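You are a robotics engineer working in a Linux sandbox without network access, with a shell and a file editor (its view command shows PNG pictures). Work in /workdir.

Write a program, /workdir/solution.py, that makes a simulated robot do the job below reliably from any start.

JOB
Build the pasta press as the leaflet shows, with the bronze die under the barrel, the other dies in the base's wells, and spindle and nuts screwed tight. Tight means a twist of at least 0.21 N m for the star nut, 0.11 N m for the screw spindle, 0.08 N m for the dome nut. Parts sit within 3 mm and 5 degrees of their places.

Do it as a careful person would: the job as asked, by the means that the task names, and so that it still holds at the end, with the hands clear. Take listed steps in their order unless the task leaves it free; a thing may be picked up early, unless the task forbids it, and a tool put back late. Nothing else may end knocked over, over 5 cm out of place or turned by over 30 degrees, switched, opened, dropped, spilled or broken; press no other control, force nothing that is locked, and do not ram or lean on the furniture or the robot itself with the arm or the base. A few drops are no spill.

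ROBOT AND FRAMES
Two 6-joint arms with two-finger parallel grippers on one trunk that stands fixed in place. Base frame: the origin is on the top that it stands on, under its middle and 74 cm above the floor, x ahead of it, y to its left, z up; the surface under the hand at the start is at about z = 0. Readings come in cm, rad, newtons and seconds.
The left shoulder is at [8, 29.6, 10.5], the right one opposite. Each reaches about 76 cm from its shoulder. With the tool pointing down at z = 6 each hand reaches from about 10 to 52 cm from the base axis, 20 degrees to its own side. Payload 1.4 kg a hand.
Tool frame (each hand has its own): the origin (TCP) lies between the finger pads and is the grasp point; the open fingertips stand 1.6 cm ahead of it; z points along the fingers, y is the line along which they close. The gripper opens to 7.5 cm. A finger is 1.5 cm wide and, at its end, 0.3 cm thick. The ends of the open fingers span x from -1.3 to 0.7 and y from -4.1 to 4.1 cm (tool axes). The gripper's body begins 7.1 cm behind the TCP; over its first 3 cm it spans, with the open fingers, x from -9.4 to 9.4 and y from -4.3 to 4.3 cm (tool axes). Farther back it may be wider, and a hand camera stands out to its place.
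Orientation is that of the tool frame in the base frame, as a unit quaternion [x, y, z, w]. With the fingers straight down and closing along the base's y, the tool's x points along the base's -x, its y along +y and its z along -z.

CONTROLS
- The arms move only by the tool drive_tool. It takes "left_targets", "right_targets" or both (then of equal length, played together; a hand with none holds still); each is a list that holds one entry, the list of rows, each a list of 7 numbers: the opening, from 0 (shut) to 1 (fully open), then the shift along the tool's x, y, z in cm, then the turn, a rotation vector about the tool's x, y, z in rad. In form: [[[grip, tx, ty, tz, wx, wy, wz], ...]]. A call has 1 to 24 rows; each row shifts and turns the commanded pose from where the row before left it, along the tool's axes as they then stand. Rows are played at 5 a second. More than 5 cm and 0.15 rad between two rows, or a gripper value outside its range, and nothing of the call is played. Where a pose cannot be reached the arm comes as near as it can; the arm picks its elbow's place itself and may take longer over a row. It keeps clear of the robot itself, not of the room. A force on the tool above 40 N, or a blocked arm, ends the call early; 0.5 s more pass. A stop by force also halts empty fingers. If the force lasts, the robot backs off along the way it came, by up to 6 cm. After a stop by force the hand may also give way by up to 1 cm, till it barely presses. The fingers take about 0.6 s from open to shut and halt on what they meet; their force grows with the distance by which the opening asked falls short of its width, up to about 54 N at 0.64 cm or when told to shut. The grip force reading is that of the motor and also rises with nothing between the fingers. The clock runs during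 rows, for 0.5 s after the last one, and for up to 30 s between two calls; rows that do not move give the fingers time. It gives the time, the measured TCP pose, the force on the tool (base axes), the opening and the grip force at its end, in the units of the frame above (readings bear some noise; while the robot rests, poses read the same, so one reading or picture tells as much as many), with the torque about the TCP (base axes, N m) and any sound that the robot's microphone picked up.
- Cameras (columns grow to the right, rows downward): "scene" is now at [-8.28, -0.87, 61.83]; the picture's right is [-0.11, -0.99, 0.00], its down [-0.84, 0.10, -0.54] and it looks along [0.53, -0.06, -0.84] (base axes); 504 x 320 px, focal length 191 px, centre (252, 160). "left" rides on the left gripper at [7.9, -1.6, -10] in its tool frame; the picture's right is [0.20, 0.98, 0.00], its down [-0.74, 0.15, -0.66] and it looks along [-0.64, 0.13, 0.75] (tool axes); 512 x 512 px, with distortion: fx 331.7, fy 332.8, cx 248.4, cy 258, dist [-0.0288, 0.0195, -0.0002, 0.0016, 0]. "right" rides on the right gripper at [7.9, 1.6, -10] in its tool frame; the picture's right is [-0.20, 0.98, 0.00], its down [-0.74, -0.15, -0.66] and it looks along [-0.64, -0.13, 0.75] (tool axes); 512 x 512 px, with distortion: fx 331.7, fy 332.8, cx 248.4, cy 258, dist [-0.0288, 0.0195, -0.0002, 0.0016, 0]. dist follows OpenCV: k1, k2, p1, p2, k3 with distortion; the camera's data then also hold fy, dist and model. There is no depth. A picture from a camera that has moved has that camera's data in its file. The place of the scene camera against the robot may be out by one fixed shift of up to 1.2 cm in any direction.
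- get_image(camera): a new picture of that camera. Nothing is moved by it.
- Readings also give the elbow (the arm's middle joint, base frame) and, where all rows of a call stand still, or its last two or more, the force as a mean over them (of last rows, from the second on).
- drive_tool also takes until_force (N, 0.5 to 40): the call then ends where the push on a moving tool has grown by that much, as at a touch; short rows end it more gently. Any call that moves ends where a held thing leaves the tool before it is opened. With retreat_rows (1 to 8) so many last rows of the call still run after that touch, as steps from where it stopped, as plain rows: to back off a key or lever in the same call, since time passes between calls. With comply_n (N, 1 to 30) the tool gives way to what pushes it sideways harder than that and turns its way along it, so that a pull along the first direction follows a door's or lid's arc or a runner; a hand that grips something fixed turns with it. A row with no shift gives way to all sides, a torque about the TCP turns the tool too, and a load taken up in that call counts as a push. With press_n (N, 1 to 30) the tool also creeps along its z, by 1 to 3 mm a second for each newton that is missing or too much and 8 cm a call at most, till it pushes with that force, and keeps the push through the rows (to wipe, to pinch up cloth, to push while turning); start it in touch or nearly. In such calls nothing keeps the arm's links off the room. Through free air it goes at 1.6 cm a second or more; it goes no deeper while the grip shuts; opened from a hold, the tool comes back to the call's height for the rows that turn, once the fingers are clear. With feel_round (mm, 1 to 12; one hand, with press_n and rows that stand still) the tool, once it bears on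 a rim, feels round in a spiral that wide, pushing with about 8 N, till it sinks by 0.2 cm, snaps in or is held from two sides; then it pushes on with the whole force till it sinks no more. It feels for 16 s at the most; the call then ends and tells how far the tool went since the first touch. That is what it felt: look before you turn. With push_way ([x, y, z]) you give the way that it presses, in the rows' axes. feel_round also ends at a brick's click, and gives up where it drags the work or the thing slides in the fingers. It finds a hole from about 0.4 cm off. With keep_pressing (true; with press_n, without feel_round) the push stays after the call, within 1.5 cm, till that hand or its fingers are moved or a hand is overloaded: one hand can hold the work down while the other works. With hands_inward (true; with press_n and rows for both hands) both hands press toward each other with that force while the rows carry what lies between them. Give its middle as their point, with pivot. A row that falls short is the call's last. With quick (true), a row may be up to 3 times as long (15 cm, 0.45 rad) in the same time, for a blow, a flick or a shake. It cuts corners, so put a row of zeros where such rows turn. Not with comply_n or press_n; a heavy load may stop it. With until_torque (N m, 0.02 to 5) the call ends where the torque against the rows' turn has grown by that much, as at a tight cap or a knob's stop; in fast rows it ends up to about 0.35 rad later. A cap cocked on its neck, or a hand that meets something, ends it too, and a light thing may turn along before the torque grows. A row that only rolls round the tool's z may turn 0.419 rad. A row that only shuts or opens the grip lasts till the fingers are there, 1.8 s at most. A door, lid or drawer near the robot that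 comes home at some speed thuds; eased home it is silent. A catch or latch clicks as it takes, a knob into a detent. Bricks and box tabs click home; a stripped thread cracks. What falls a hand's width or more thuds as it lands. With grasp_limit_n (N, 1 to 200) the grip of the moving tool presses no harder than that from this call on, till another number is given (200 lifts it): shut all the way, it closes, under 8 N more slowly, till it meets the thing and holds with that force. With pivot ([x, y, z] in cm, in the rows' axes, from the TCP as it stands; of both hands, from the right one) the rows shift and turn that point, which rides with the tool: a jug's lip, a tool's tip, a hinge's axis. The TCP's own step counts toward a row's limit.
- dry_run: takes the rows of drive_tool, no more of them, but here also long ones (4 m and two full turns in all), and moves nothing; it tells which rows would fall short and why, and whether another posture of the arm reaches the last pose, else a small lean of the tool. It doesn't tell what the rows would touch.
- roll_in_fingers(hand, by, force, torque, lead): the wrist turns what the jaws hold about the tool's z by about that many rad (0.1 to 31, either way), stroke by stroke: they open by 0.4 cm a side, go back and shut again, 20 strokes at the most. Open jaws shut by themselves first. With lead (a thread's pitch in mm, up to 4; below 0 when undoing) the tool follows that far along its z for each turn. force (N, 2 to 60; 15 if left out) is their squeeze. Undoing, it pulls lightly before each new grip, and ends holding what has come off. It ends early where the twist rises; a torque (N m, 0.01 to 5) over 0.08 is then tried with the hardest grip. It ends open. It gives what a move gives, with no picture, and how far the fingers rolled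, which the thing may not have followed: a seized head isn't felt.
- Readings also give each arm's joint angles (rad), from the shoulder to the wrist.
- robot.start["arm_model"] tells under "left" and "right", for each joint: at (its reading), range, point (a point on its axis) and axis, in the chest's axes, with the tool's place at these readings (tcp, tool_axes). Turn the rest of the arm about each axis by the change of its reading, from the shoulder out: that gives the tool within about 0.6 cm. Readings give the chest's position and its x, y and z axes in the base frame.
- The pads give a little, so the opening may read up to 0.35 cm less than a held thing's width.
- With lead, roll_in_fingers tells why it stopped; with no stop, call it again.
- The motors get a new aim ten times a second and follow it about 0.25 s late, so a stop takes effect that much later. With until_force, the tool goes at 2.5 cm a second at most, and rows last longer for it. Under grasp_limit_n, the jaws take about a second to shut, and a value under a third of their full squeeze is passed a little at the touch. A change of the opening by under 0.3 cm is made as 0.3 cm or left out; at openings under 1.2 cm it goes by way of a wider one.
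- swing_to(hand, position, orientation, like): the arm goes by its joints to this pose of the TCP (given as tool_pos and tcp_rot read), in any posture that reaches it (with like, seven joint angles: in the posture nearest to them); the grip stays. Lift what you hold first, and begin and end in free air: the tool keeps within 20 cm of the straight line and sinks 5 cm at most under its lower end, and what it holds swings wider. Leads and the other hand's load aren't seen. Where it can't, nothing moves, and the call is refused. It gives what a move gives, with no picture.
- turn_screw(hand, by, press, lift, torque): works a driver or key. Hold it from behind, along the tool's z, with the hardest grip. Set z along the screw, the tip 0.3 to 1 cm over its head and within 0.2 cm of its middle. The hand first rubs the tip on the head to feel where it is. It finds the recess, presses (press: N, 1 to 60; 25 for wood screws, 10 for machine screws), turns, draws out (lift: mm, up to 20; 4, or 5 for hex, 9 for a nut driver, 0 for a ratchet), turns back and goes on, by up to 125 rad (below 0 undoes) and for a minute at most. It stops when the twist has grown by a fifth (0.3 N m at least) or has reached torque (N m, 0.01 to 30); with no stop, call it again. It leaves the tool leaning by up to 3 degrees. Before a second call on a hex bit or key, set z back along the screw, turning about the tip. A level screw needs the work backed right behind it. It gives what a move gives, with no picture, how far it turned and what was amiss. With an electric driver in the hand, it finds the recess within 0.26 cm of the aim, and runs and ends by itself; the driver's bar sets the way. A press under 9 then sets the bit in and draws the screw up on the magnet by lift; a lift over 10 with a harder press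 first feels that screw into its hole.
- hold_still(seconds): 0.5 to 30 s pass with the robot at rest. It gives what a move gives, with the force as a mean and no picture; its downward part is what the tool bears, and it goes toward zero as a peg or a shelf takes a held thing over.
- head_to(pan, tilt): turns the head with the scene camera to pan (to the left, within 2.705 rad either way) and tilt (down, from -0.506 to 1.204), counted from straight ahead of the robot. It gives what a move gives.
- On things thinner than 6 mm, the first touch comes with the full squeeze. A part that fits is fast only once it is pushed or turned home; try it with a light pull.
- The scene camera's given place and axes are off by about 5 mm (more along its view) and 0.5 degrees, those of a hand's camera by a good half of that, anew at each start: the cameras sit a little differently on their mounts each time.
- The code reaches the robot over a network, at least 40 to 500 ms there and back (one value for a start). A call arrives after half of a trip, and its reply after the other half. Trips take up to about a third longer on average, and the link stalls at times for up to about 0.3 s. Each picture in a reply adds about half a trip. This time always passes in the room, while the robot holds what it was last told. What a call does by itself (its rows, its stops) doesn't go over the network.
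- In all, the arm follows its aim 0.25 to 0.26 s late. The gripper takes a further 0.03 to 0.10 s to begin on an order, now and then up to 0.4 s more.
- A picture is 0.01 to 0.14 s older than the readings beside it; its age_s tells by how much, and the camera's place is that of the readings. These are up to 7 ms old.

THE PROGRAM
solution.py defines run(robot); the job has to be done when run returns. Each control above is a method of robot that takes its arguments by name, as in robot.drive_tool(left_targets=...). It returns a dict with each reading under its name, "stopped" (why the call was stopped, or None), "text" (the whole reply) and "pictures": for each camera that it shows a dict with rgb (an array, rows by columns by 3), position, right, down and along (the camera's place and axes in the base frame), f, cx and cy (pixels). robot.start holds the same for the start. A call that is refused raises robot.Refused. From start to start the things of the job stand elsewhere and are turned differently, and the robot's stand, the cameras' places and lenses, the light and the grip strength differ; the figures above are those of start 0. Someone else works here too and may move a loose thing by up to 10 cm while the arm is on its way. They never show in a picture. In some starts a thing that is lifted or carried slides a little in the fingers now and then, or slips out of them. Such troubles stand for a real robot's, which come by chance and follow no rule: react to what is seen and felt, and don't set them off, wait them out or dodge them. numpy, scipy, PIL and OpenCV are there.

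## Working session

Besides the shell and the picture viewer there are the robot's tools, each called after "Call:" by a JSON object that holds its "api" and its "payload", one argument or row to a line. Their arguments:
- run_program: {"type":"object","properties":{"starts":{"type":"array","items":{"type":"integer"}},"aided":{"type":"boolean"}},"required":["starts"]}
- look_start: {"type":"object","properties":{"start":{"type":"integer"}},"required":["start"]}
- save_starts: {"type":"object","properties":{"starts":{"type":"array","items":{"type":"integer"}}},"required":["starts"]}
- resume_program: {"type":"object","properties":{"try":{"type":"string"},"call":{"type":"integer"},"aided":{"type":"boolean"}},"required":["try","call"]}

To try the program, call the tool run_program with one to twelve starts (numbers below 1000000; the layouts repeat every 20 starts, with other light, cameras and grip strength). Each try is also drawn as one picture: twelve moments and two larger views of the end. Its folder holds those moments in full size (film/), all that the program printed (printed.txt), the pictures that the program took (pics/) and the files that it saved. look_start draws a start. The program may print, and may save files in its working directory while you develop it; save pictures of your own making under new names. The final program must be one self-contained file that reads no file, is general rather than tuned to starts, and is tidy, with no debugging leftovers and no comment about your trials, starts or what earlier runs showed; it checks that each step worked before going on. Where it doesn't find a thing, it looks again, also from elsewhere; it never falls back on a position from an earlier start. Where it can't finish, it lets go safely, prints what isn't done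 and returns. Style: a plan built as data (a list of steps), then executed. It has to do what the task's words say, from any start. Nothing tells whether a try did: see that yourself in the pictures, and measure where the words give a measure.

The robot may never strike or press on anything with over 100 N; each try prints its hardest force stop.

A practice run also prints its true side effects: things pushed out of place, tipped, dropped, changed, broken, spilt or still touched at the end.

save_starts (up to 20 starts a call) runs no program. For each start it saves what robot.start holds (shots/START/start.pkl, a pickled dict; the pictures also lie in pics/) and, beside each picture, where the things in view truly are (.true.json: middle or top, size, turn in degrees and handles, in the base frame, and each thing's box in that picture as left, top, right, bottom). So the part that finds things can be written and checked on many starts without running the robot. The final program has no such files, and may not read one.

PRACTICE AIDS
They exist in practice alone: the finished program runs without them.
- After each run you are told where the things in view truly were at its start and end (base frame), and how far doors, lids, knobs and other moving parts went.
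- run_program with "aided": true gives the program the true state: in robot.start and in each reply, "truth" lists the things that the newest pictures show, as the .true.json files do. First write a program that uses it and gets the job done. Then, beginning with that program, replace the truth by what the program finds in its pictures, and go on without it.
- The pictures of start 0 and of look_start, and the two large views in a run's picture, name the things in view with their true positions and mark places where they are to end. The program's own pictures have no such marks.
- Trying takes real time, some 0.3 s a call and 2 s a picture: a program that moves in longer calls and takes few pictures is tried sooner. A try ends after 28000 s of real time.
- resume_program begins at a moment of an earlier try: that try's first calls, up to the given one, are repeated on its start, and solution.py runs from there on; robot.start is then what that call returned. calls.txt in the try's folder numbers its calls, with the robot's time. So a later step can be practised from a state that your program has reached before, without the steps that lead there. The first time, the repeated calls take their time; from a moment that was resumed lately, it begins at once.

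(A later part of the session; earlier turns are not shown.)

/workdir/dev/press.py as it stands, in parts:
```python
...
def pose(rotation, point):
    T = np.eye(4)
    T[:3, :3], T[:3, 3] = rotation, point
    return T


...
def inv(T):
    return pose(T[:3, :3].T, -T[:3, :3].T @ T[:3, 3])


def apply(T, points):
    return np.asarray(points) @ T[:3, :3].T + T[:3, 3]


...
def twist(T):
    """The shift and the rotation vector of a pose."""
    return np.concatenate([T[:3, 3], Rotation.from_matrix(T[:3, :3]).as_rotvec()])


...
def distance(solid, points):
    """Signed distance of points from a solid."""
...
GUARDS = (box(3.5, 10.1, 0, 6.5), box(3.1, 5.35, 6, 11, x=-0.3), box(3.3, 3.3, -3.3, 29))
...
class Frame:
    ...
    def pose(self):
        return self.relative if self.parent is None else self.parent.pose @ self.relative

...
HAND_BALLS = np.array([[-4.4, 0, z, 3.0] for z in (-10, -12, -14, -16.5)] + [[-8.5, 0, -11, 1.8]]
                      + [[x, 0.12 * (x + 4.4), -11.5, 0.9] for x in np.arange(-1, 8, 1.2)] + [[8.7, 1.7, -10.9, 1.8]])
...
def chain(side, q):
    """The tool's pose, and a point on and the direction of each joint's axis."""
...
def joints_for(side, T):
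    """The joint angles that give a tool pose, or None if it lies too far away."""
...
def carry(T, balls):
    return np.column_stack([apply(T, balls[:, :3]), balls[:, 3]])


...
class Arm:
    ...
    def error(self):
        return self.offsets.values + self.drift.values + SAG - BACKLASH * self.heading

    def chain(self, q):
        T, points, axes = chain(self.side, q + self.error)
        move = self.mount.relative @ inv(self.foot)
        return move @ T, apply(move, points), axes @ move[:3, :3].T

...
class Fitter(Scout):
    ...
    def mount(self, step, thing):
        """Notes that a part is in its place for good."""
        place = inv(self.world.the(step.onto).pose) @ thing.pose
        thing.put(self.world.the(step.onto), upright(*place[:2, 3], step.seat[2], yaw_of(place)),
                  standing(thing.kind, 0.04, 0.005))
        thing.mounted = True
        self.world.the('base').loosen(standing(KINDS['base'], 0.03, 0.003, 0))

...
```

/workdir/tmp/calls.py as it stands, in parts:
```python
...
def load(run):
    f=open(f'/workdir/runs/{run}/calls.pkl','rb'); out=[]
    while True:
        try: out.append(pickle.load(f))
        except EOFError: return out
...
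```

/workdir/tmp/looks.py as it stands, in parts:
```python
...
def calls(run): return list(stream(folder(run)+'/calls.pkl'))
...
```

```bash
cd /workdir && grep -v "approach\|travel\|option\|sight\|look\|slack" runs/031_start168/log.txt | cut -c1-150 | awk '/STEP 17/{f=1} f' | grep -v "miss \[" | head -70; grep -v "approach\|travel\|option\|sight\|look\|slack" runs/031_start168/log.txt | cut -c1-150 | awk '/STEP 17/{f=1} !f' | grep -v "turned\|miss \["
```

```text
 435 1201.0 STEP 17 dome nut
 435 1201.0 grasp left 1.11 45 False
 435 1201.0 blocked
 446 1245.7 gripped 2.38 off [-0.3 -0.0 0.3 mm 0.1 -0.0 -0.1 deg]
 457 1278.6 in 0.28
 459 1278.6 seen [-0.5 0.9 2.6 mm -0.6 -0.8 -0.4 deg]
 460 1283.4 lifted 0.58
 469 1300.3 in 0.26
 471 1300.3 seen [-0.1 0.5 2.6 mm -0.5 -0.5 -0.2 deg]
 472 1305.2 lifted 0.62
 478 1316.5 in 0.28
 480 1316.5 seen [0.1 0.3 2.5 mm -0.1 -0.4 -0.1 deg]
 481 1321.5 lifted 0.62
 487 1332.6 in 0.45
 488 1338.0 wiggled 0.28
 490 1338.0 seen [-0.3 0.5 2.8 mm -0.2 -0.4 -0.3 deg]
 491 1342.9 lifted 0.71
 497 1354.4 in 0.28
 499 1354.4 seen [-0.1 0.4 2.7 mm -0.3 -0.5 0.0 deg]
 500 1359.4 lifted 0.50
 506 1370.0 in 0.33
 508 1370.0 seen [0.5 0.3 2.7 mm -0.7 -0.4 -0.0 deg]
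 509 1375.1 lifted 0.60
 515 1385.8 in 0.50
 516 1391.2 wiggled 0.29
 518 1391.2 seen [-0.1 -0.1 2.9 mm -0.1 -0.5 -0.2 deg]
 519 1396.4 lifted 0.46
 519 1396.4 TROUBLE the dome nut does not go in
 519 1396.4 SAVED 17 real 4257 cpu 225
 524 1412.8 search ['star nut'] [40. 14.  0.]
 526 1423.5 found star nut 0.62 [ 34.76 -39.26] -2.13
 541 1467.5 in 0.30
 543 1467.5 seen [-0.3 0.3 2.9 mm -0.2 -0.7 -0.2 deg]
 544 1472.6 lifted 0.72
 550 1484.2 in 0.27
 552 1484.2 seen [-0.2 0.4 2.8 mm -0.4 -0.3 0.1 deg]
 553 1489.4 lifted 0.59
 559 1501.0 in 0.53
 560 1506.4 wiggled 0.56
 562 1506.4 seen [1.8 -0.9 5.1 mm -1.4 -0.4 0.1 deg]
 563 1511.5 lifted 0.69
 571 1528.6 in 0.52
 572 1534.0 wiggled 0.31
 574 1534.0 seen [-0.2 0.1 2.8 mm -0.1 -0.7 -0.6 deg]
 575 1539.1 lifted 0.58
 581 1550.0 in 0.53
 582 1555.4 wiggled 0.32
 584 1555.4 seen [0.1 -0.4 2.9 mm -0.2 -0.7 -0.6 deg]
 585 1560.2 lifted 0.43
 592 1574.3 in 0.50
 593 1579.7 wiggled 0.31
 595 1579.7 seen [0.1 -0.1 2.8 mm -0.1 -0.2 -0.6 deg]
 596 1584.8 lifted 0.49
 606 1604.7 in 0.35
 607 1610.1 wiggled 0.31
 609 1610.1 seen [-0.4 0.7 3.0 mm -0.2 -1.0 -0.8 deg]
 610 1615.2 lifted 0.49
 610 1615.2 TROUBLE the dome nut does not go in
 610 1615.2 SAVED 17 real 5247 cpu 282
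 615 1631.3 forget star nut
 615 1631.3 search ['star nut'] [ 34.8  -38.99   1.  ]
 617 1641.0 search ['star nut'] [ 28. -22.   0.]
 619 1648.0 search ['star nut'] [ 30. -20.   0.]
 621 1653.0 search ['star nut'] [ 4. 48.  0.]
 623 1659.0 search ['star nut'] [44. 20.  0.]
 625 1665.6 search ['star nut'] [34. 66.  0.]
 627 1672.5 search ['star nut'] [12. 44.  0.]
 630 1681.7 search ['star nut'] [ 32. -18.   0.]
 632 1687.3 search ['star nut'] [40. 14.  0.]
 634 1694.7 search ['star nut'] [16. 48.  0.]
   6   18.4 found leaflet 0.89 [ 44.08 -15.41] -0.16
   6   18.4 found base 0.90 [30.81 13.81] -0.11
   6   18.4 found rack 0.85 [35.81 39.4 ] 0.20
   6   18.4 found crosshead 0.97 [14.42 24.13] -0.05
   6   18.4 found die plate 0.96 [13.1  -0.89] 0.16
   6   18.4 found wheel 0.85 [ 29.11 -30.45] -0.67
   6   18.4 found barrel 0.92 [ 30.93 -16.83] -0.40
   6   18.4 found piston 0.91 [  8.91 -13.87] -0.67
   6   18.4 found bronze die 0.99 [34.62  0.04] 0.01
   6   18.4 found steel die 0.94 [32.97 56.09] 0.94
   6   18.4 found dome nut 0.94 [ 19.34 -16.24] -0.53
   6   18.4 found white die 0.92 [25.44 -8.94] -0.25
  23  102.6 search ['star nut', 'star nut'] [14. 36.  0.]
  26  114.6 found star nut 0.88 [ 6.44 45.69] 2.63
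  26  114.6 search ['star nut'] [ 34. -14.   0.]
  28  123.0 search ['star nut'] [44. 32.  0.]
  30  129.9 search ['star nut'] [40. 54.  0.]
  32  137.3 search ['star nut'] [46.  8.  0.]
  35  146.5 search ['star nut'] [ 14. -40.   0.]
  38  159.7 search ['star nut'] [-2. 48.  0.]
  41  170.1 search ['star nut'] [40. 10.  0.]
  44  183.9 search ['star nut'] [18. 56.  0.]
  47  194.2 search ['star nut'] [ 36. -24.   0.]
  50  204.2 search ['star nut'] [40. 48.  0.]
  52  209.2 search ['star nut'] [ 32. -18.   0.]
  54  213.2 SAVED 0 real 396 cpu 57
  54  213.2 STEP 0 white die
  54  213.2 STEP 1 steel die
  54  213.2 STEP 2 short pillar
  54  213.2 grasp left 0.44 62 False
  62  233.2 gripped 1.88 off [-1.2 0.2 0.4 mm 0.3 -0.3 -0.1 deg]
  74  263.7 in -0.04
  76  263.7 seen [-0.8 -0.0 -0.6 mm -0.1 0.1 0.1 deg]
  79  277.0 down [-0.0 0.1 -0.7 mm -0.1 -0.2 0.5 deg]
  83  283.9 check [0.05 0.   0.  ]
  83  283.9 TRUE short pillar [ 0.09 -6.27  1.8 ] tilt 0 wanted [-0.  -6.2  1.8]
  83  283.9 SAVED 3 real 563 cpu 62
  83  283.9 STEP 3 short pillar
  83  283.9 grasp left 0.28 30 True
  91  311.1 gripped 1.78 off [-0.3 0.5 0.8 mm -0.1 -0.3 -0.2 deg]
 101  339.6 grasp left 0.47 62 False
 108  357.4 gripped 1.75 off [-1.0 -0.0 0.4 mm -0.0 -0.3 -0.1 deg]
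 126  397.7 in -0.01
 128  397.7 seen [-0.1 -0.3 -0.0 mm -0.3 -0.1 0.2 deg]
 131  411.3 down [1.0 0.3 0.7 mm 0.2 -0.5 -0.1 deg]
 135  417.1 check [0.02 0.01 0.  ]
 135  417.1 TRUE short pillar [-0.02  6.11  1.8 ] tilt 0 wanted [0.  6.2 1.8]
 135  417.1 SAVED 4 real 891 cpu 80
 135  417.1 STEP 4 die plate
 135  417.1 grasp right 2.87 45 False
 144  440.8 gripped 1.49 off [-2.6 0.6 -0.9 mm 0.2 -0.4 0.0 deg]
 163  492.4 in 0.62
 164  497.9 wiggled 0.21
 166  497.9 seen [-0.1 -0.1 2.2 mm 1.7 -1.2 0.0 deg]
 169  515.2 down [0.3 -0.0 3.0 mm 1.5 0.0 -0.4 deg]
 173  518.8 check [0.02 0.01 0.  ]
 173  518.8 TRUE die plate [ 0.03 -0.03  7.3 ] tilt 0 wanted [0.  0.  7.3]
 173  518.8 SAVED 5 real 1206 cpu 91
 173  518.8 STEP 5 bronze die
 173  518.8 STEP 6 barrel
 173  518.8 STEP 7 piston
 173  518.8 STEP 8 long pillar
 173  518.8 grasp left 0.20 55 False
 182  546.7 gripped 1.88 off [0.2 0.2 -0.4 mm -0.2 -0.4 -0.1 deg]
 196  590.2 in 0.03
 198  590.2 seen [-0.8 -0.2 0.1 mm -0.2 0.8 0.1 deg]
 200  600.5 down [0.6 -0.1 0.3 mm 0.3 -0.2 0.3 deg]
 204  606.0 check [ 0.06 -0.06  0.  ]
 204  606.0 TRUE long pillar [ 0.08 -6.17  8.7 ] tilt 0 wanted [ 0.  -6.2  8.7]
 204  606.0 SAVED 9 real 1462 cpu 105
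 204  606.0 STEP 9 long pillar
 204  606.0 grasp left 0.51 55 False
 213  630.7 gripped 1.91 off [-0.0 -0.4 -0.6 mm -0.3 -0.0 -0.0 deg]
 224  659.8 in 0.01
 226  659.8 seen [0.1 -0.8 -0.5 mm -0.0 0.1 0.3 deg]
 228  669.8 down [0.6 -0.6 0.3 mm -0.5 -0.2 0.5 deg]
 232  674.4 check [ 0.03 -0.02  0.  ]
 232  674.4 TRUE long pillar [-0.03  6.21  8.7 ] tilt 0 wanted [0.  6.2 8.7]
 232  674.4 SAVED 10 real 1665 cpu 114
 232  674.4 STEP 10 crosshead
 232  674.4 grasp right 3.06 47 True
 242  704.8 gripped 2.97 off [-1.0 0.9 -0.8 mm -0.0 -0.1 0.0 deg]
 249  718.5 grasp right 0.17 42 False
 257  736.9 gripped 3.93 off [-0.9 -0.2 -0.3 mm 0.2 -0.1 -0.3 deg]
 275  784.1 in 0.04
 277  784.1 seen [-0.1 -0.7 -0.3 mm 0.4 -0.0 -0.3 deg]
 279  790.8 down [0.1 0.1 0.7 mm 0.7 -0.2 -0.1 deg]
 283  796.6 check [ 0.04 -0.    0.  ]
 283  796.6 TRUE crosshead [ 0.03 -0.03 18.2 ] tilt 0 wanted [ 0.   0.  18.2]
 283  796.6 SAVED 11 real 2028 cpu 133
 283  796.6 STEP 11 washer
 283  796.6 STEP 12 washer
 283  796.6 STEP 13 star nut
 283  796.6 STEP 14 star nut
 283  796.6 STEP 15 spindle
 283  796.6 grasp left 0.99 50 False
 291  819.4 gripped 3.14 off [-0.1 0.2 0.2 mm 0.0 -0.0 0.1 deg]
 292  822.6     truth washer [29.8 41.4  1.8] -> [29.1 41.4  1.8] tilt 0
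 307  867.9 in 0.07
 309  867.9 seen [1.3 -0.1 0.9 mm -0.1 -1.7 0.2 deg]
 311  875.4 down [1.7 0.7 1.2 mm 0.1 -1.0 -0.5 deg]
 315  880.8 started [0.02 1.07 0.  ]
 315  880.8 stroke left 50.00 114.27
 327  925.5     truth spindle [31.5 14.4 22.2] -> [31.5 14.4 21.7] tilt 0
 362 1018.9     truth spindle [31.5 14.4 21.7] -> [31.5 14.4 21.2] tilt 0
 393 1111.7     truth spindle [31.5 14.4 21.2] -> [31.4 14.5 20.8] tilt 4
 393 1111.7 STOPPED stopped in row 4 (left hand): the torque grew by the amount asked; the commanded pose is now the measured one
 394 1113.0    more -1.04 -0.06 0.10
 395 1114.5    more -0.16 0.28 0.10
 396 1115.8    more 0.34 0.26 0.10
 397 1117.2    more 1.88 0.27 0.10
 398 1118.6    more 2.06 0.85 0.10
 402 1124.5 check [0.03 0.01 0.  ] -0.15
 402 1124.5 TRUE spindle [ 0.03 -0.03 14.8 ] tilt 0 wanted [ 0.06 -0.08 14.84]
 402 1124.5 SAVED 16 real 3273 cpu 157
 402 1124.5 STEP 16 wheel
 402 1124.5 grasp left 0.57 47 False
 412 1149.8 gripped 2.44 off [-3.4 0.3 -0.1 mm -0.2 -0.4 0.1 deg]
 427 1190.0 in 0.25
 429 1190.0 seen [0.7 -0.0 1.6 mm 0.2 0.2 0.1 deg]
 431 1196.8 down [1.2 -0.4 1.2 mm -0.3 -0.5 0.1 deg]
 435 1201.0 check [0.06 0.06 0.  ]
 435 1201.0 TRUE wheel [ 0.11  0.08 23.3 ] tilt 0 wanted [ 0.1  -0.08 23.24]
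 435 1201.0 SAVED 17 real 3464 cpu 170
```

```bash
cd /workdir && cat > tmp/g3.py <<'E'
from looks import *
run,n,h=sys.argv[1],int(sys.argv[2]),sys.argv[3]; C=calls(run)
rd=lambda r,h:pose(Rotation.from_quat(r[h+'_tcp_rot']).as_matrix(),r[h+'_tool_pos'])
for nm,kw,r,k in C[1:]:
    if n-5<=k<=n and nm!='get_image':
        T=rd(r,h); q=joints_for(SIDES[h],T); print(k,nm,T[:3,3].round(1),'z axis',T[:3,2].round(2),'x axis',T[:3,0].round(2),r[h+'_force'],r[h+'_wrist_torque'],'q',q.round(2))
        b=carry(T,np.vstack([HAND_BALLS*[1,SIDES[h],1,1]])); _,pts,_=chain(SIDES[h],q)
        if k==n:
            print(b.round(1)); print(pts.round(1))
            for s in MAST: d=distance(s,b[:,:3])-b[:,3]; print(s[:7],d.min().round(2),b[d.argmin()].round(1))
            print(r['text'][:1500])
E
cd tmp && python3 g3.py 031_start177 647 right; cd ..; ls tmp | tr '\n' ' '
```

```text
642 drive_tool [13.8 -3.4  7.9] z axis [ 0.29  0.68 -0.68] x axis [-0.18 -0.65 -0.73] [1.6, 2.9, 1.2] [-0.1, -0.01, 0.06] q [ 1.36 -0.53  2.57  0.28  1.71  0.04]
644 drive_tool [13.6 -3.9  7.1] z axis [ 0.29  0.69 -0.67] x axis [-0.18 -0.64 -0.74] [2.4, 2.6, 1.5] [-0.1, -0.01, 0.1] q [ 1.37 -0.56  2.63  0.24  1.72  0.05]
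645 drive_tool [13.5 -3.9  5.9] z axis [ 0.28  0.68 -0.68] x axis [-0.19 -0.66 -0.73] [1.0, -4.2, 31.5] [-4.73, 2.25, 0.37] q [ 1.37 -0.53  2.65  0.2   1.72  0.05]
647 drive_tool [13.  -3.6  6. ] z axis [ 0.24  0.7  -0.68] x axis [-0.18 -0.65 -0.74] [1.0, -2.7, 7.9] [-1.36, 0.64, 0.25] q [ 1.36 -0.53  2.65  0.19  1.66  0.04]
[[ 11.4  -7.7  16.    3. ]
 [ 10.9  -9.   17.4   3. ]
 [ 10.4 -10.4  18.7   3. ]
 [  9.8 -12.2  20.4   3. ]
 [ 11.8  -5.7  19.7   1.8]
 [ 10.  -10.8  14.5   0.9]
 [  9.7 -11.5  13.6   0.9]
 [  9.3 -12.3  12.7   0.9]
 [  9.  -13.   11.8   0.9]
 [  8.6 -13.8  11.    0.9]
 [  8.3 -14.5  10.1   0.9]
 [  7.9 -15.3   9.2   0.9]
 [  7.6 -16.    8.3   0.9]
 [  7.2 -16.4   6.9   1.8]]
[[  6.  -30.   10.5]
 [  6.4 -28.   10.5]
 [  3.7 -41.   33.3]
 [  8.6 -17.6  25.5]
 [  9.8 -12.3  20.5]
 [  9.8 -12.3  20.5]]
('tube', 0.0, 0.0, 5, 0.0, 0, 4) 11.4 [  7.2 -16.4   6.9   1.8]
('tube', 0.0, 0.0, 2.8, 0.0, 0, 10) 9.44 [11.4 -7.7 16.   3. ]
('tube', -1.6, 0.0, 2.6, 0.0, 10, 19) 9.44 [11.4 -7.7 16.   3. ]
('tube', -4.5, 0.0, 3.2, 0.0, 19, 28) 11.71 [11.4 -7.7 16.   3. ]
('tube', -8, 0.0, 6, 0.0, 28, 55) 14.31 [  9.8 -12.2  20.4   3. ]
t: 1363.8
left_tool_pos: [21.92, 42.3, 26.24]
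left_tcp_rot: [-0.243, 0.909, 0.099, 0.324]
left_force: [0.1, 0.3, -0.8]
left_wrist_torque: [0.01, 0.0, -0.03]
left_grip_width: 3.31
left_grip_force: 0.1
left_joint angles: [-0.702, -0.567, 0.0, 1.749, 1.272, 1.478, -0.147]
left_elbow: [-3.31, 22.11, 32.79]
right_tool_pos: [12.99, -3.58, 6.0]
right_tcp_rot: [-0.549, 0.733, 0.225, 0.333]
right_force: [1.0, -2.7, 7.9]
right_wrist_torque: [-1.36, 0.64, 0.25]
right_grip_width: 4.1
right_grip_force: 0.1
right_joint angles: [1.363, -0.531, 0.0, 2.655, 0.194, 1.663, 0.037]
right_elbow: [3.69, -41.1, 33.28]
right joints allow a turn about the tool's z of: [2.094, -2.269]
chest position: [-0.0, 0.01, 10.51]
chest axes: [[1.0, 0.0, 0.0], [0.0, 1.0, 0.0], [0.0, 0.0, 1.0]]
head pan, tilt: [-0.002, 1.03]
stops so far: 1, the hardest at 46 N
stopped in row 6 (right hand): the force on the tool passed its limit at 46 N (the readings are from after the stop) (hand on the robot's body); the commanded pose is now the measured one
a.png a.py b.py b1.py b2.py b3.py b4.py b5.py b6.py b7.py best.pkl c.py cal1.pkl cal1.py cal2.py cal3.py cal4.py cal5.py cal5_0.pkl cal5_1.pkl cal6.pkl cal6.py cal7.py cal8.py calls.py camtool.pkl col.py creep.py crop.py det.py e1.py e2.py ed.py ev.sh ev.txt findtest.py foot.py foot2.py foot3.py foot4.py foot5.py foot6.py foot7.py foot8.py foot9.py full.py g1.py g2.py g3.py leaf.py lens.py lens2.py looks.py m0.png m1.png montage.py o1.txt o2.txt ov.py p1.py plan.py plot.py press_029.py replay.py shapefit.py shapefit2.py show.py slides.py speed.py src_old surv.py t.py t2.py times.py tint.py w wall.py why.py x.pkl zoom.py 
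```

View /workdir/runs/031_start177/film.png

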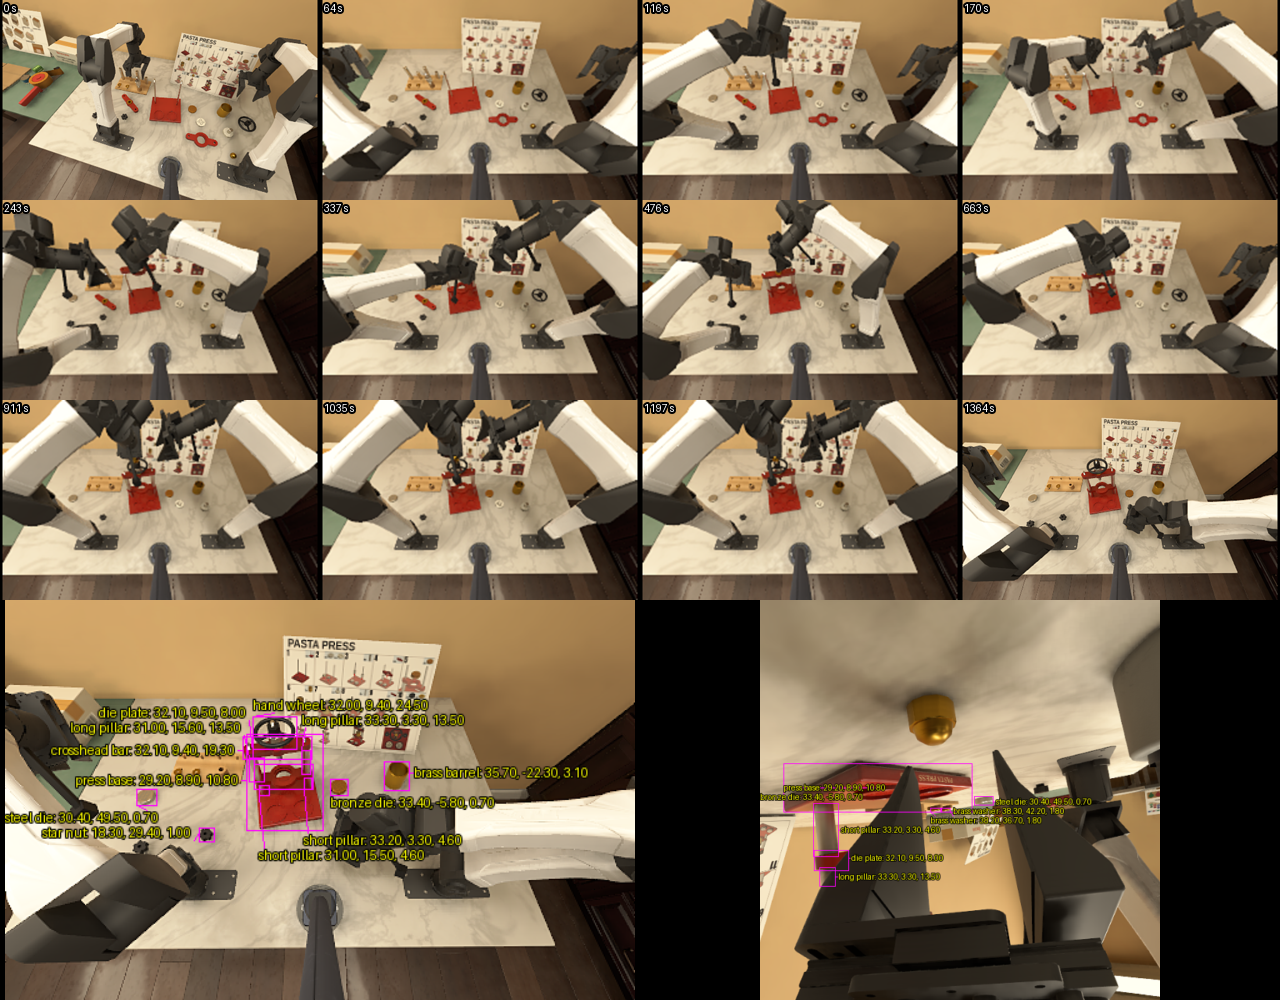

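```bash
cd /workdir && cat > tmp/g4.py <<'E'
from looks import *
import press, rig
job,k=pickle.load(open('/workdir/runs/031_start177/st/647.pkl','rb')); arm=job.world.arms[1]
C=calls('031_start177'); rd=lambda r,h:pose(Rotation.from_quat(r[h+'_tcp_rot']).as_matrix(),r[h+'_tool_pos'])
print(arm.error.round(3), twist(inv(arm.foot)@arm.mount.relative).round(3), twist(inv(arm.lens)@arm.camera.relative).round(3))
for nm,kw,r,n in C[1:]:
    if n in(644,645,647):
        q=joints_for(1,rd(r,'right')); T=chain(1,q+arm.error)[0]
        b=carry(T,HAND_BALLS); print(n,b[-1].round(2),(distance(GUARDS[0],b[:,:3]-[6,-30,0])-b[:,3]).min().round(2), carry(rd(r,'right'),HAND_BALLS)[-1].round(2)); print(T[:3,:3].round(2))
E
cd tmp && python3 g4.py; cat foot9.py | head -40; sed -n 1,60p ../src/10_geometry.py
```

```text
[-0.01  0.01  0.    0.03 -0.05  0.05] [ 0.32 -0.45 -0.22 -0.   -0.01 -0.  ] [-0.    0.25  0.59  0.01 -0.01  0.01]
644 [  6.27 -16.76   7.73   1.8 ] 1.58 [  7.25 -16.41   7.77   1.8 ]
[[-0.25 -0.94  0.24]
 [-0.66  0.34  0.67]
 [-0.71  0.01 -0.7 ]]
645 [  6.19 -16.75   6.77   1.8 ] 1.36 [  7.17 -16.39   6.79   1.8 ]
[[-0.25 -0.94  0.23]
 [-0.67  0.34  0.66]
 [-0.7   0.01 -0.71]]
647 [  6.22 -16.74   6.92   1.8 ] 1.39 [  7.21 -16.35   6.92   1.8 ]
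[[-0.24 -0.95  0.19]
 [-0.67  0.3   0.68]
 [-0.7   0.03 -0.71]]
from looks import *
class Rb: start=pickle.load(open('/workdir/shots/0/start.pkl','rb'))
w=World(Rb)
hull=np.vstack([FINGER_POINTS,lattice(cut_block(FINGER_CUTS[0],FINGER_CUTS[3]),1.2)])
def guard(side,q):
    turn=pose(rz(side*q[0]),(6,-30*side,0))
    return ((shift(6,-30*side),box(3.5,10.1,0,6.5)),(turn,box(3.1,5,6,10.9,x=-.3)),(turn@pose(ry(q[1]),(2,0,10.5)),box(3.3,3.3,-3.3,29)))
def leave(side,T,q,width,oq):
    fine=np.vstack([(hull+[0,width/2,0])*[1,s,1] for s in BOTH]+[RAIL_POINTS]); b=np.vstack([carry(T,np.insert(fine,3,0,1)),carry(T,HAND_BALLS*[1,side,1,1])])
    return [min((distance(s,apply(inv(P),b[:,:3]))-b[:,3]).min() for P,s in guard(side,q)+guard(-side,oq)),(b[:,2]-b[:,3]).min()]
if __name__=='__main__':
  rest=joints_for(1,aim((22,-42,26),-30,40))
  for n in range(20):
    for name,T in pickle.load(open(f'/workdir/dev/layouts/full{n}.pkl','rb')):
        k=KINDS[name]; r=min(norm(T[:2,3]-[6,30*e]) for e in BOTH)
        if not k.width or r>12.6: continue
        res={}
        for side in BOTH:
            for tilt in (-20,-10,0,10,20,30,40,47):
              for grip in k.grips[:1]+k.grips[3:]:
                for turn in (TURNS[::len(TURNS)//k.fold] if k.fold else TURNS):
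                    tool=T@upright(yaw=turn)@hold_for(k,tilt,grip); Ts=[shift(z=z)@tool for z in (0,4)]; qs=[joints_for(side,t) for t in Ts]
                    if min(map(leeway,qs))<.06: continue
                    for tag,oq in (('rest',rest),('ahead',rest*[0,1.5,1,1,1,1])):
                        g=np.min([leave(side,t,q,opening(k,.6),oq) for t,q in zip(Ts,qs)],0)
                        if g[1]>.1: key=('own' if side*T[1,3]<0 else 'other',tag); res[key]=max(res.get(key,(-9,)),(round(g[0],1),tilt,round(np.degrees(yaw_of(tool@pose(DOWN,ORIGIN))))))
        print(n,name,T[:2,3],{k:(float(v[0]),*v[1:]) for k,v in res.items() if k!=('own','ahead')},flush=True)
"""Builds the pasta press of the leaflet with two arms and their cameras.

Every part is a model of simple solids whose edges are fitted to the pictures.
One Kalman filter holds the places of the parts and the errors of arms and
cameras. PLAN lists the leaflet's steps; Job carries them out and checks each.
Lengths are in cm and angles in rad, save where a name or text says degrees.
"""
from collections import namedtuple
from contextlib import suppress
from dataclasses import dataclass
from functools import cached_property
from itertools import islice, permutations

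import cv2
import numpy as np
from scipy.sparse.csgraph import dijkstra
from scipy.spatial import ConvexHull
from scipy.spatial.distance import cdist
from scipy.spatial.transform import Rotation


class Trouble(Exception):
    """Something did not go as it should."""


class Blocked(Trouble):
    """There is no free way for an arm."""


class Halted(Trouble):
    """The robot ended a move early."""


log = print  # DEBUG


# ---------------------------------------------------------------- poses

def rx(angle):
    c, s = np.cos(angle), np.sin(angle)
    return np.array([[1, 0, 0], [0, c, -s], [0, s, c]])


def ry(angle):
    c, s = np.cos(angle), np.sin(angle)
    return np.array([[c, 0, s], [0, 1, 0], [-s, 0, c]])


def rz(angle):
    c, s = np.cos(angle), np.sin(angle)
    return np.array([[c, -s, 0], [s, c, 0], [0, 0, 1]])


def pose(rotation, point):
    T = np.eye(4)
    T[:3, :3], T[:3, 3] = rotation, point
    return T


def shift(x=0.0, y=0.0, z=0.0):
```

```bash
cd /workdir/tmp && cat > g5.py <<'E'
from looks import *
import glob,os
rd=lambda r,h:pose(Rotation.from_quat(r[h+'_tcp_rot']).as_matrix(),r[h+'_tool_pos'])
for d in sorted(glob.glob('/workdir/runs/0*/calls.pkl')):
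    run=d.split('/')[-2]
    try: C=calls(run)
    except Exception as e: continue
    for nm,kw,r,n in C[1:]:
        for h in SIDES:
            if h+'_tool_pos' in r and (h+'_targets' in kw):
                T=rd(r,h); b=carry(T,HAND_BALLS*[1,SIDES[h],1,1])[-1]
                g=min(distance(GUARDS[0],b[None,:3]-[6,30*s,0])[0] for s in BOTH)-1.8
                gm=min(distance(s,b[None,:3])[0] for s in MAST)-1.8
                if g<3 or gm<1.5: print(run,n,h,b[:3].round(1),round(g,1),round(gm,1),r[h+'_force'],[r[k] for k in r if 'out of' in k] and 'OUT')
E
python3 g5.py | head -70; ls ../runs | tr '\n' ' '; ls ../dev
```

```text
021_start101 484 left [10.5 22.8 10.7] 2.5 19.4 [-0.1, -2.8, 2.7] []
021_start101 486 left [10.5 22.8  9.6] 1.4 19.1 [-0.4, -2.9, 2.2] []
021_start101 487 left [10.5 22.8  9.5] 1.4 19.1 [-0.8, -0.2, 3.6] []
024_start101 672 right [ 13.2 -19.1   7.1] 2.0 16.7 [-0.3, -0.7, 1.9] []
024_start101 674 right [ 13.1 -18.9   5.1] 2.0 16.2 [0.6, -0.6, 2.7] []
024_start101 675 right [ 13.1 -18.7   4.3] 2.0 16.0 [2.9, -0.3, 4.1] []
024_start101 676 right [ 13.2 -18.7   4.3] 2.1 16.0 [-0.7, 0.4, 3.0] []
027_start140 277 right [ 12.8 -38.6   9.3] 2.5 34.2 [-0.5, -0.2, 2.8] []
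027_start146 223 right [  0.7 -16.5   9.1] 2.8 10.8 [0.8, 2.9, 2.9] []
027_start146 225 right [  0.5 -16.3   7.9] 2.6 10.2 [1.5, -0.6, 2.8] []
027_start146 226 right [  0.4 -16.4   4.9] 2.3 9.6 [0.6, -0.9, 3.8] []
027_start146 228 right [  0.3 -16.3   3.8] 2.4 9.5 [2.5, -0.7, 2.5] []
027_start146 229 right [  0.4 -16.2   3.8] 2.5 9.4 [-1.1, -0.1, 3.5] []
027_start146 230 right [  0.4 -16.6   8.7] 2.6 10.7 [-0.9, 0.9, -4.8] []
027_start153 438 left [13.  40.8  7.5] 1.9 36.2 [1.7, -1.1, 3.3] []
027_start153 440 left [13.1 40.9  6.4] 1.9 36.2 [0.0, -1.3, 3.9] []
027_start153 441 left [13.2 40.8  6.3] 2.0 36.1 [0.4, -0.8, 2.7] []
027_start153 442 left [13.2 40.7  6.2] 1.9 36.1 [-0.4, -1.5, 4.3] []
029_start149 48 right [-6.8 -0.6 39.1] 37.2 -6.5 [1.2, -4.0, -4.7] OUT
029_start149 50 right [-6.9 -0.6 39.4] 37.5 -6.6 [0.7, -3.7, -4.8] []
029_start149 52 right [-4.7 -0.2 38.8] 36.7 -4.5 [-0.3, 4.2, 3.5] OUT
029_start157 89 left [ 5.4 -3.3  6.8] 14.8 1.3 [-0.5, -1.2, 2.4] OUT
029_start157 102 left [ 4.3 -5.3  6.4] 12.8 1.2 [0.0, -0.3, 2.7] OUT
029_start157 103 left [ 4.3 -5.3  6.4] 12.8 1.2 [1.3, 1.5, 1.5] []
029_start157 114 left [ 5.2 -3.4  6.9] 14.7 1.3 [0.6, 0.5, 2.9] OUT
029_start157 126 left [ 4.3 -5.2  5.5] 12.9 0.5 [0.8, 1.0, 2.3] OUT
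029_start166 87 right [  0.3 -16.4   8. ] 2.6 10.3 [1.3, 0.4, 3.0] []
029_start166 88 right [  0.3 -16.4   5.1] 2.3 9.7 [-0.1, 0.1, 2.5] []
029_start166 90 right [  0.4 -16.3   3.9] 2.4 9.5 [0.2, -0.1, 2.1] []
029_start166 91 right [  0.4 -16.2   3.8] 2.4 9.4 [0.6, -0.5, 3.7] []
029_start166 92 right [  0.5 -16.7   8.7] 2.6 10.8 [1.5, 0.3, -4.9] []
031_start169 79 left [13.6 22.9  6. ] 2.3 19.9 [-1.4, 0.2, 3.1] []
031_start169 80 left [13.6 22.9  5.4] 2.3 19.9 [-1.7, -0.1, 5.8] []
031_start169 81 left [13.6 22.9  5.5] 2.3 19.9 [0.7, 0.4, -1.2] []
031_start177 80 right [  2.8 -16.8   9. ] 2.2 11.3 [1.9, 2.9, 2.0] []
031_start177 82 right [  2.6 -16.7   7.9] 1.7 10.7 [1.5, -0.8, 3.0] []
031_start177 83 right [  2.5 -16.6   4.9] 1.5 10.0 [1.5, -0.9, 2.2] []
031_start177 85 right [  2.5 -16.6   3.8] 1.5 10.0 [1.0, 1.1, 3.1] []
031_start177 86 right [  2.6 -16.5   3.8] 1.6 9.9 [-1.0, 0.6, 2.0] []
031_start177 87 right [  2.5 -17.3   8.6] 1.6 11.5 [-1.1, 0.0, -5.2] []
031_start177 642 right [  7.5 -15.9   8.8] 2.8 11.7 [1.6, 2.9, 1.2] []
031_start177 644 right [  7.3 -16.4   7.8] 1.9 11.7 [2.4, 2.6, 1.5] []
031_start177 645 right [  7.2 -16.4   6.8] 1.7 11.4 [1.0, -4.2, 31.5] []
031_start177 647 right [  7.2 -16.4   6.9] 1.8 11.4 [1.0, -2.7, 7.9] []
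002_start1 003_start1 004_start1 005_start1 005_start21 005_start41 006_start41 007_start41 008_start1 008_start13 008_start21 008_start40 008_start6 008_start9 009_start21 009_start6 010_start21 011_start100 011_start101 011_start102 011_start103 011_start104 011_start105 011_start106 011_start107 011_start108 011_start109 012_start100 013_start101 013_start121 014_start101 015_start101 016_start101 017_start101 017_start102 017_start104 018_start101 019_start101 020_start101 021_start101 022_start101 023_start101 024_start101 025_start120 025_start126 025_start132 026_start130 026_start133 027_start140 027_start142 027_start146 027_start153 028_start140 029_start143 029_start149 029_start157 029_start166 030_start149 031_start162 031_start168 031_start169 031_start177 __pycache__
body.py
bundle.py
cfg.json
collect.py
draw.py
exp_calib.py
exp_fine.py
exp_lag.py
exp_nut.py
exp_sp.py
fake.py
full.py
harness.py
keys.json
kin.py
kin0.py
layouts
oracle.py
plans.py
plans2.py
press.py
probe.py
probe2.py
rig.py
shapes0.py
shapes1.py
shapes2.py
steps.py
truth.py
vis.py
```

```bash
cd /workdir/tmp && cat > g6.py <<'E'
from looks import *
import glob,os
rd=lambda r,h:pose(Rotation.from_quat(r[h+'_tcp_rot']).as_matrix(),r[h+'_tool_pos'])
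for run,n,h in [('021_start101',486,'left'),('024_start101',675,'right'),('027_start146',226,'right'),('027_start146',228,'right'),('027_start153',441,'left'),('029_start157',89,'left'),('029_start157',102,'left'),('029_start157',126,'left'),('031_start169',80,'left'),('031_start177',83,'right'),('031_start177',85,'right'),('031_start177',645,'right')]:
    r=[c for c in calls(run)[1:] if c[3]==n][0][2]; T=rd(r,h); s=SIDES[h]; c=apply(T,[8.7,1.7*s,-10.9])
    cam=T[:3,:3]@np.array([[-.2*s,.98,0],[-.74,-.15*s,-.66],[-.64,-.13*s,.75]]).T
    foot=np.array([6,30*np.sign(c[1]),0]); near=np.clip(c-foot,[-3.5,-10.1,0],[3.5,10.1,6.5])+foot
    if abs(c[1])<8: near=np.array([0,0,c[2]])
    print(run,n,h,c.round(1),'to nearest, camera axes (right,down,along)',((near-c)@cam).round(1),'tool axes',((near-c)@T[:3,:3]).round(1),r[h+'_force'])
E
python3 g6.py; cat ../dev/probe2.py; cat ../runs/030_start149/printed.txt | head -60
```

```text
021_start101 486 left [10.5 22.8  9.6] to nearest, camera axes (right,down,along) [ 1.  -2.9  0.9] tool axes [1.8 0.7 2.6] [-0.4, -2.9, 2.2]
024_start101 675 right [ 13.1 -18.7   4.3] to nearest, camera axes (right,down,along) [ 2.  -0.6 -3.2] tool axes [ 2.1  2.4 -2. ] [2.9, -0.3, 4.1]
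027_start146 226 right [  0.4 -16.4   4.9] to nearest, camera axes (right,down,along) [-4.1  0.7 -0.1] tool axes [ 0.4 -4.1 -0.5] [0.6, -0.9, 3.8]
027_start146 228 right [  0.3 -16.3   3.8] to nearest, camera axes (right,down,along) [-4.2  0.7 -0.1] tool axes [ 0.4 -4.2 -0.5] [2.5, -0.7, 2.5]
027_start153 441 left [13.2 40.8  6.3] to nearest, camera axes (right,down,along) [-3. -1. -2.] tool axes [ 1.4 -3.4 -0.9] [0.4, -0.8, 2.7]
029_start157 89 left [ 5.4 -3.3  6.8] to nearest, camera axes (right,down,along) [-0.7 -1.3 -6.1] tool axes [ 4.8 -1.7 -3.7] [-0.5, -1.2, 2.4]
029_start157 102 left [ 4.3 -5.3  6.4] to nearest, camera axes (right,down,along) [ 2.4 -0.5 -6.3] tool axes [ 4.9  1.4 -4.4] [0.0, -0.3, 2.7]
029_start157 126 left [ 4.3 -5.2  5.5] to nearest, camera axes (right,down,along) [ 2.3 -0.6 -6.3] tool axes [ 5.   1.3 -4.4] [0.8, 1.0, 2.3]
031_start169 80 left [13.6 22.9  5.4] to nearest, camera axes (right,down,along) [-0.9  0.3 -4. ] tool axes [ 2.2 -1.3 -3.2] [-1.7, -0.1, 5.8]
031_start177 83 right [  2.5 -16.6   4.9] to nearest, camera axes (right,down,along) [-2.8  0.3 -1.8] tool axes [ 1.4 -2.5 -1.6] [1.5, -0.9, 2.2]
031_start177 85 right [  2.5 -16.6   3.8] to nearest, camera axes (right,down,along) [-2.8  0.3 -1.8] tool axes [ 1.5 -2.5 -1.6] [1.0, 1.1, 3.1]
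031_start177 645 right [  7.2 -16.4   6.8] to nearest, camera axes (right,down,along) [-1.6 -0.2 -3.1] tool axes [ 2.5 -1.2 -2.2] [1.0, -4.2, 31.5]
from rig import *
def run(robot):
    rob=R[0]=Rob(robot); job=Job(rob); rob.job=job; w=job.world; out=[]
    for a in w.arms: a.rise()
    job.park_both(); rng=np.random.default_rng(1); k=0
    for a in w.arms: a.set_width(3.0)
    while k<230:
        a=w.arms[k%2]; z=rng.choice([1,2,3,4,6,8,10,12,15,18,22,26,30,35,40,45,50,55]); p=np.array([-z*.13,0,z])
        ang=-a.side*np.radians(rng.uniform(-60,110)); u=rz(ang)[:,0]
        cam=rng.random()<.5 and z>2; probe=np.array([8.7,1.7*a.side,-10.9]) if cam else np.array([0,0,1.5])
        for _ in range(300):
            R_=aim(ORIGIN,rng.uniform(-180,180),rng.uniform(-10,100))[:3,:3]
            Ts=[pose(R_,p+r*u-R_@probe) for r in range(16,-1,-1)]; qs=[joints_for(a.side,T) for T in Ts[0:14:4]]
            if min(leeway(q) for q in qs)<.05: continue
            body=a.body(qs[2],3.0); balls=np.vstack([body.links,body.fine])
            if balls[:,2].min()<0 or body.elbow_room<1: continue
            d=norm(balls[:,:2]+balls[:,2:3]*[.13,0])-balls[:,3]
            if norm(balls[d.argmin(),:3]-(p+8*u))<3.5: break
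        else: continue
        at=a.command; rows=[]
        for T in [chain(a.side,q)[0] for q in np.linspace(a.goal,qs[0],9)[1:]]+Ts[1:]:
            rows.append([.4]+twist(inv(at)@T).tolist()); at=T
        try: r=robot.dry_run(**{a.name+'_targets':[rows]})
        except robot.Refused as e: r={'text':str(e)}
        if k<2: print(r['text'][:500])
        out.append((a.name,cam,p,u,Ts,r['text'],w.other(a).q)); k+=1
    pickle.dump(out,open('probe.pkl','wb'))
left hand would fall short: row 6, 7, 8, 9, 10, 11, 12, 13, 14, 15, 16, 17, 18, 19, 20, 21, 22, 23, 24 (row 6: the arm would meet the robot's body; short by 1.5 cm and 0.07 rad; no clear posture reaches the last pose from here; it does with the tool turned by [-0.436, -0.244, 0.157] rad about the base axes)
right hand would fall short: row 22, 23, 24 (row 22: the arm would meet the robot's body; short by 0.6 cm and 0.0 rad; no clear posture reaches the last pose from here)
```

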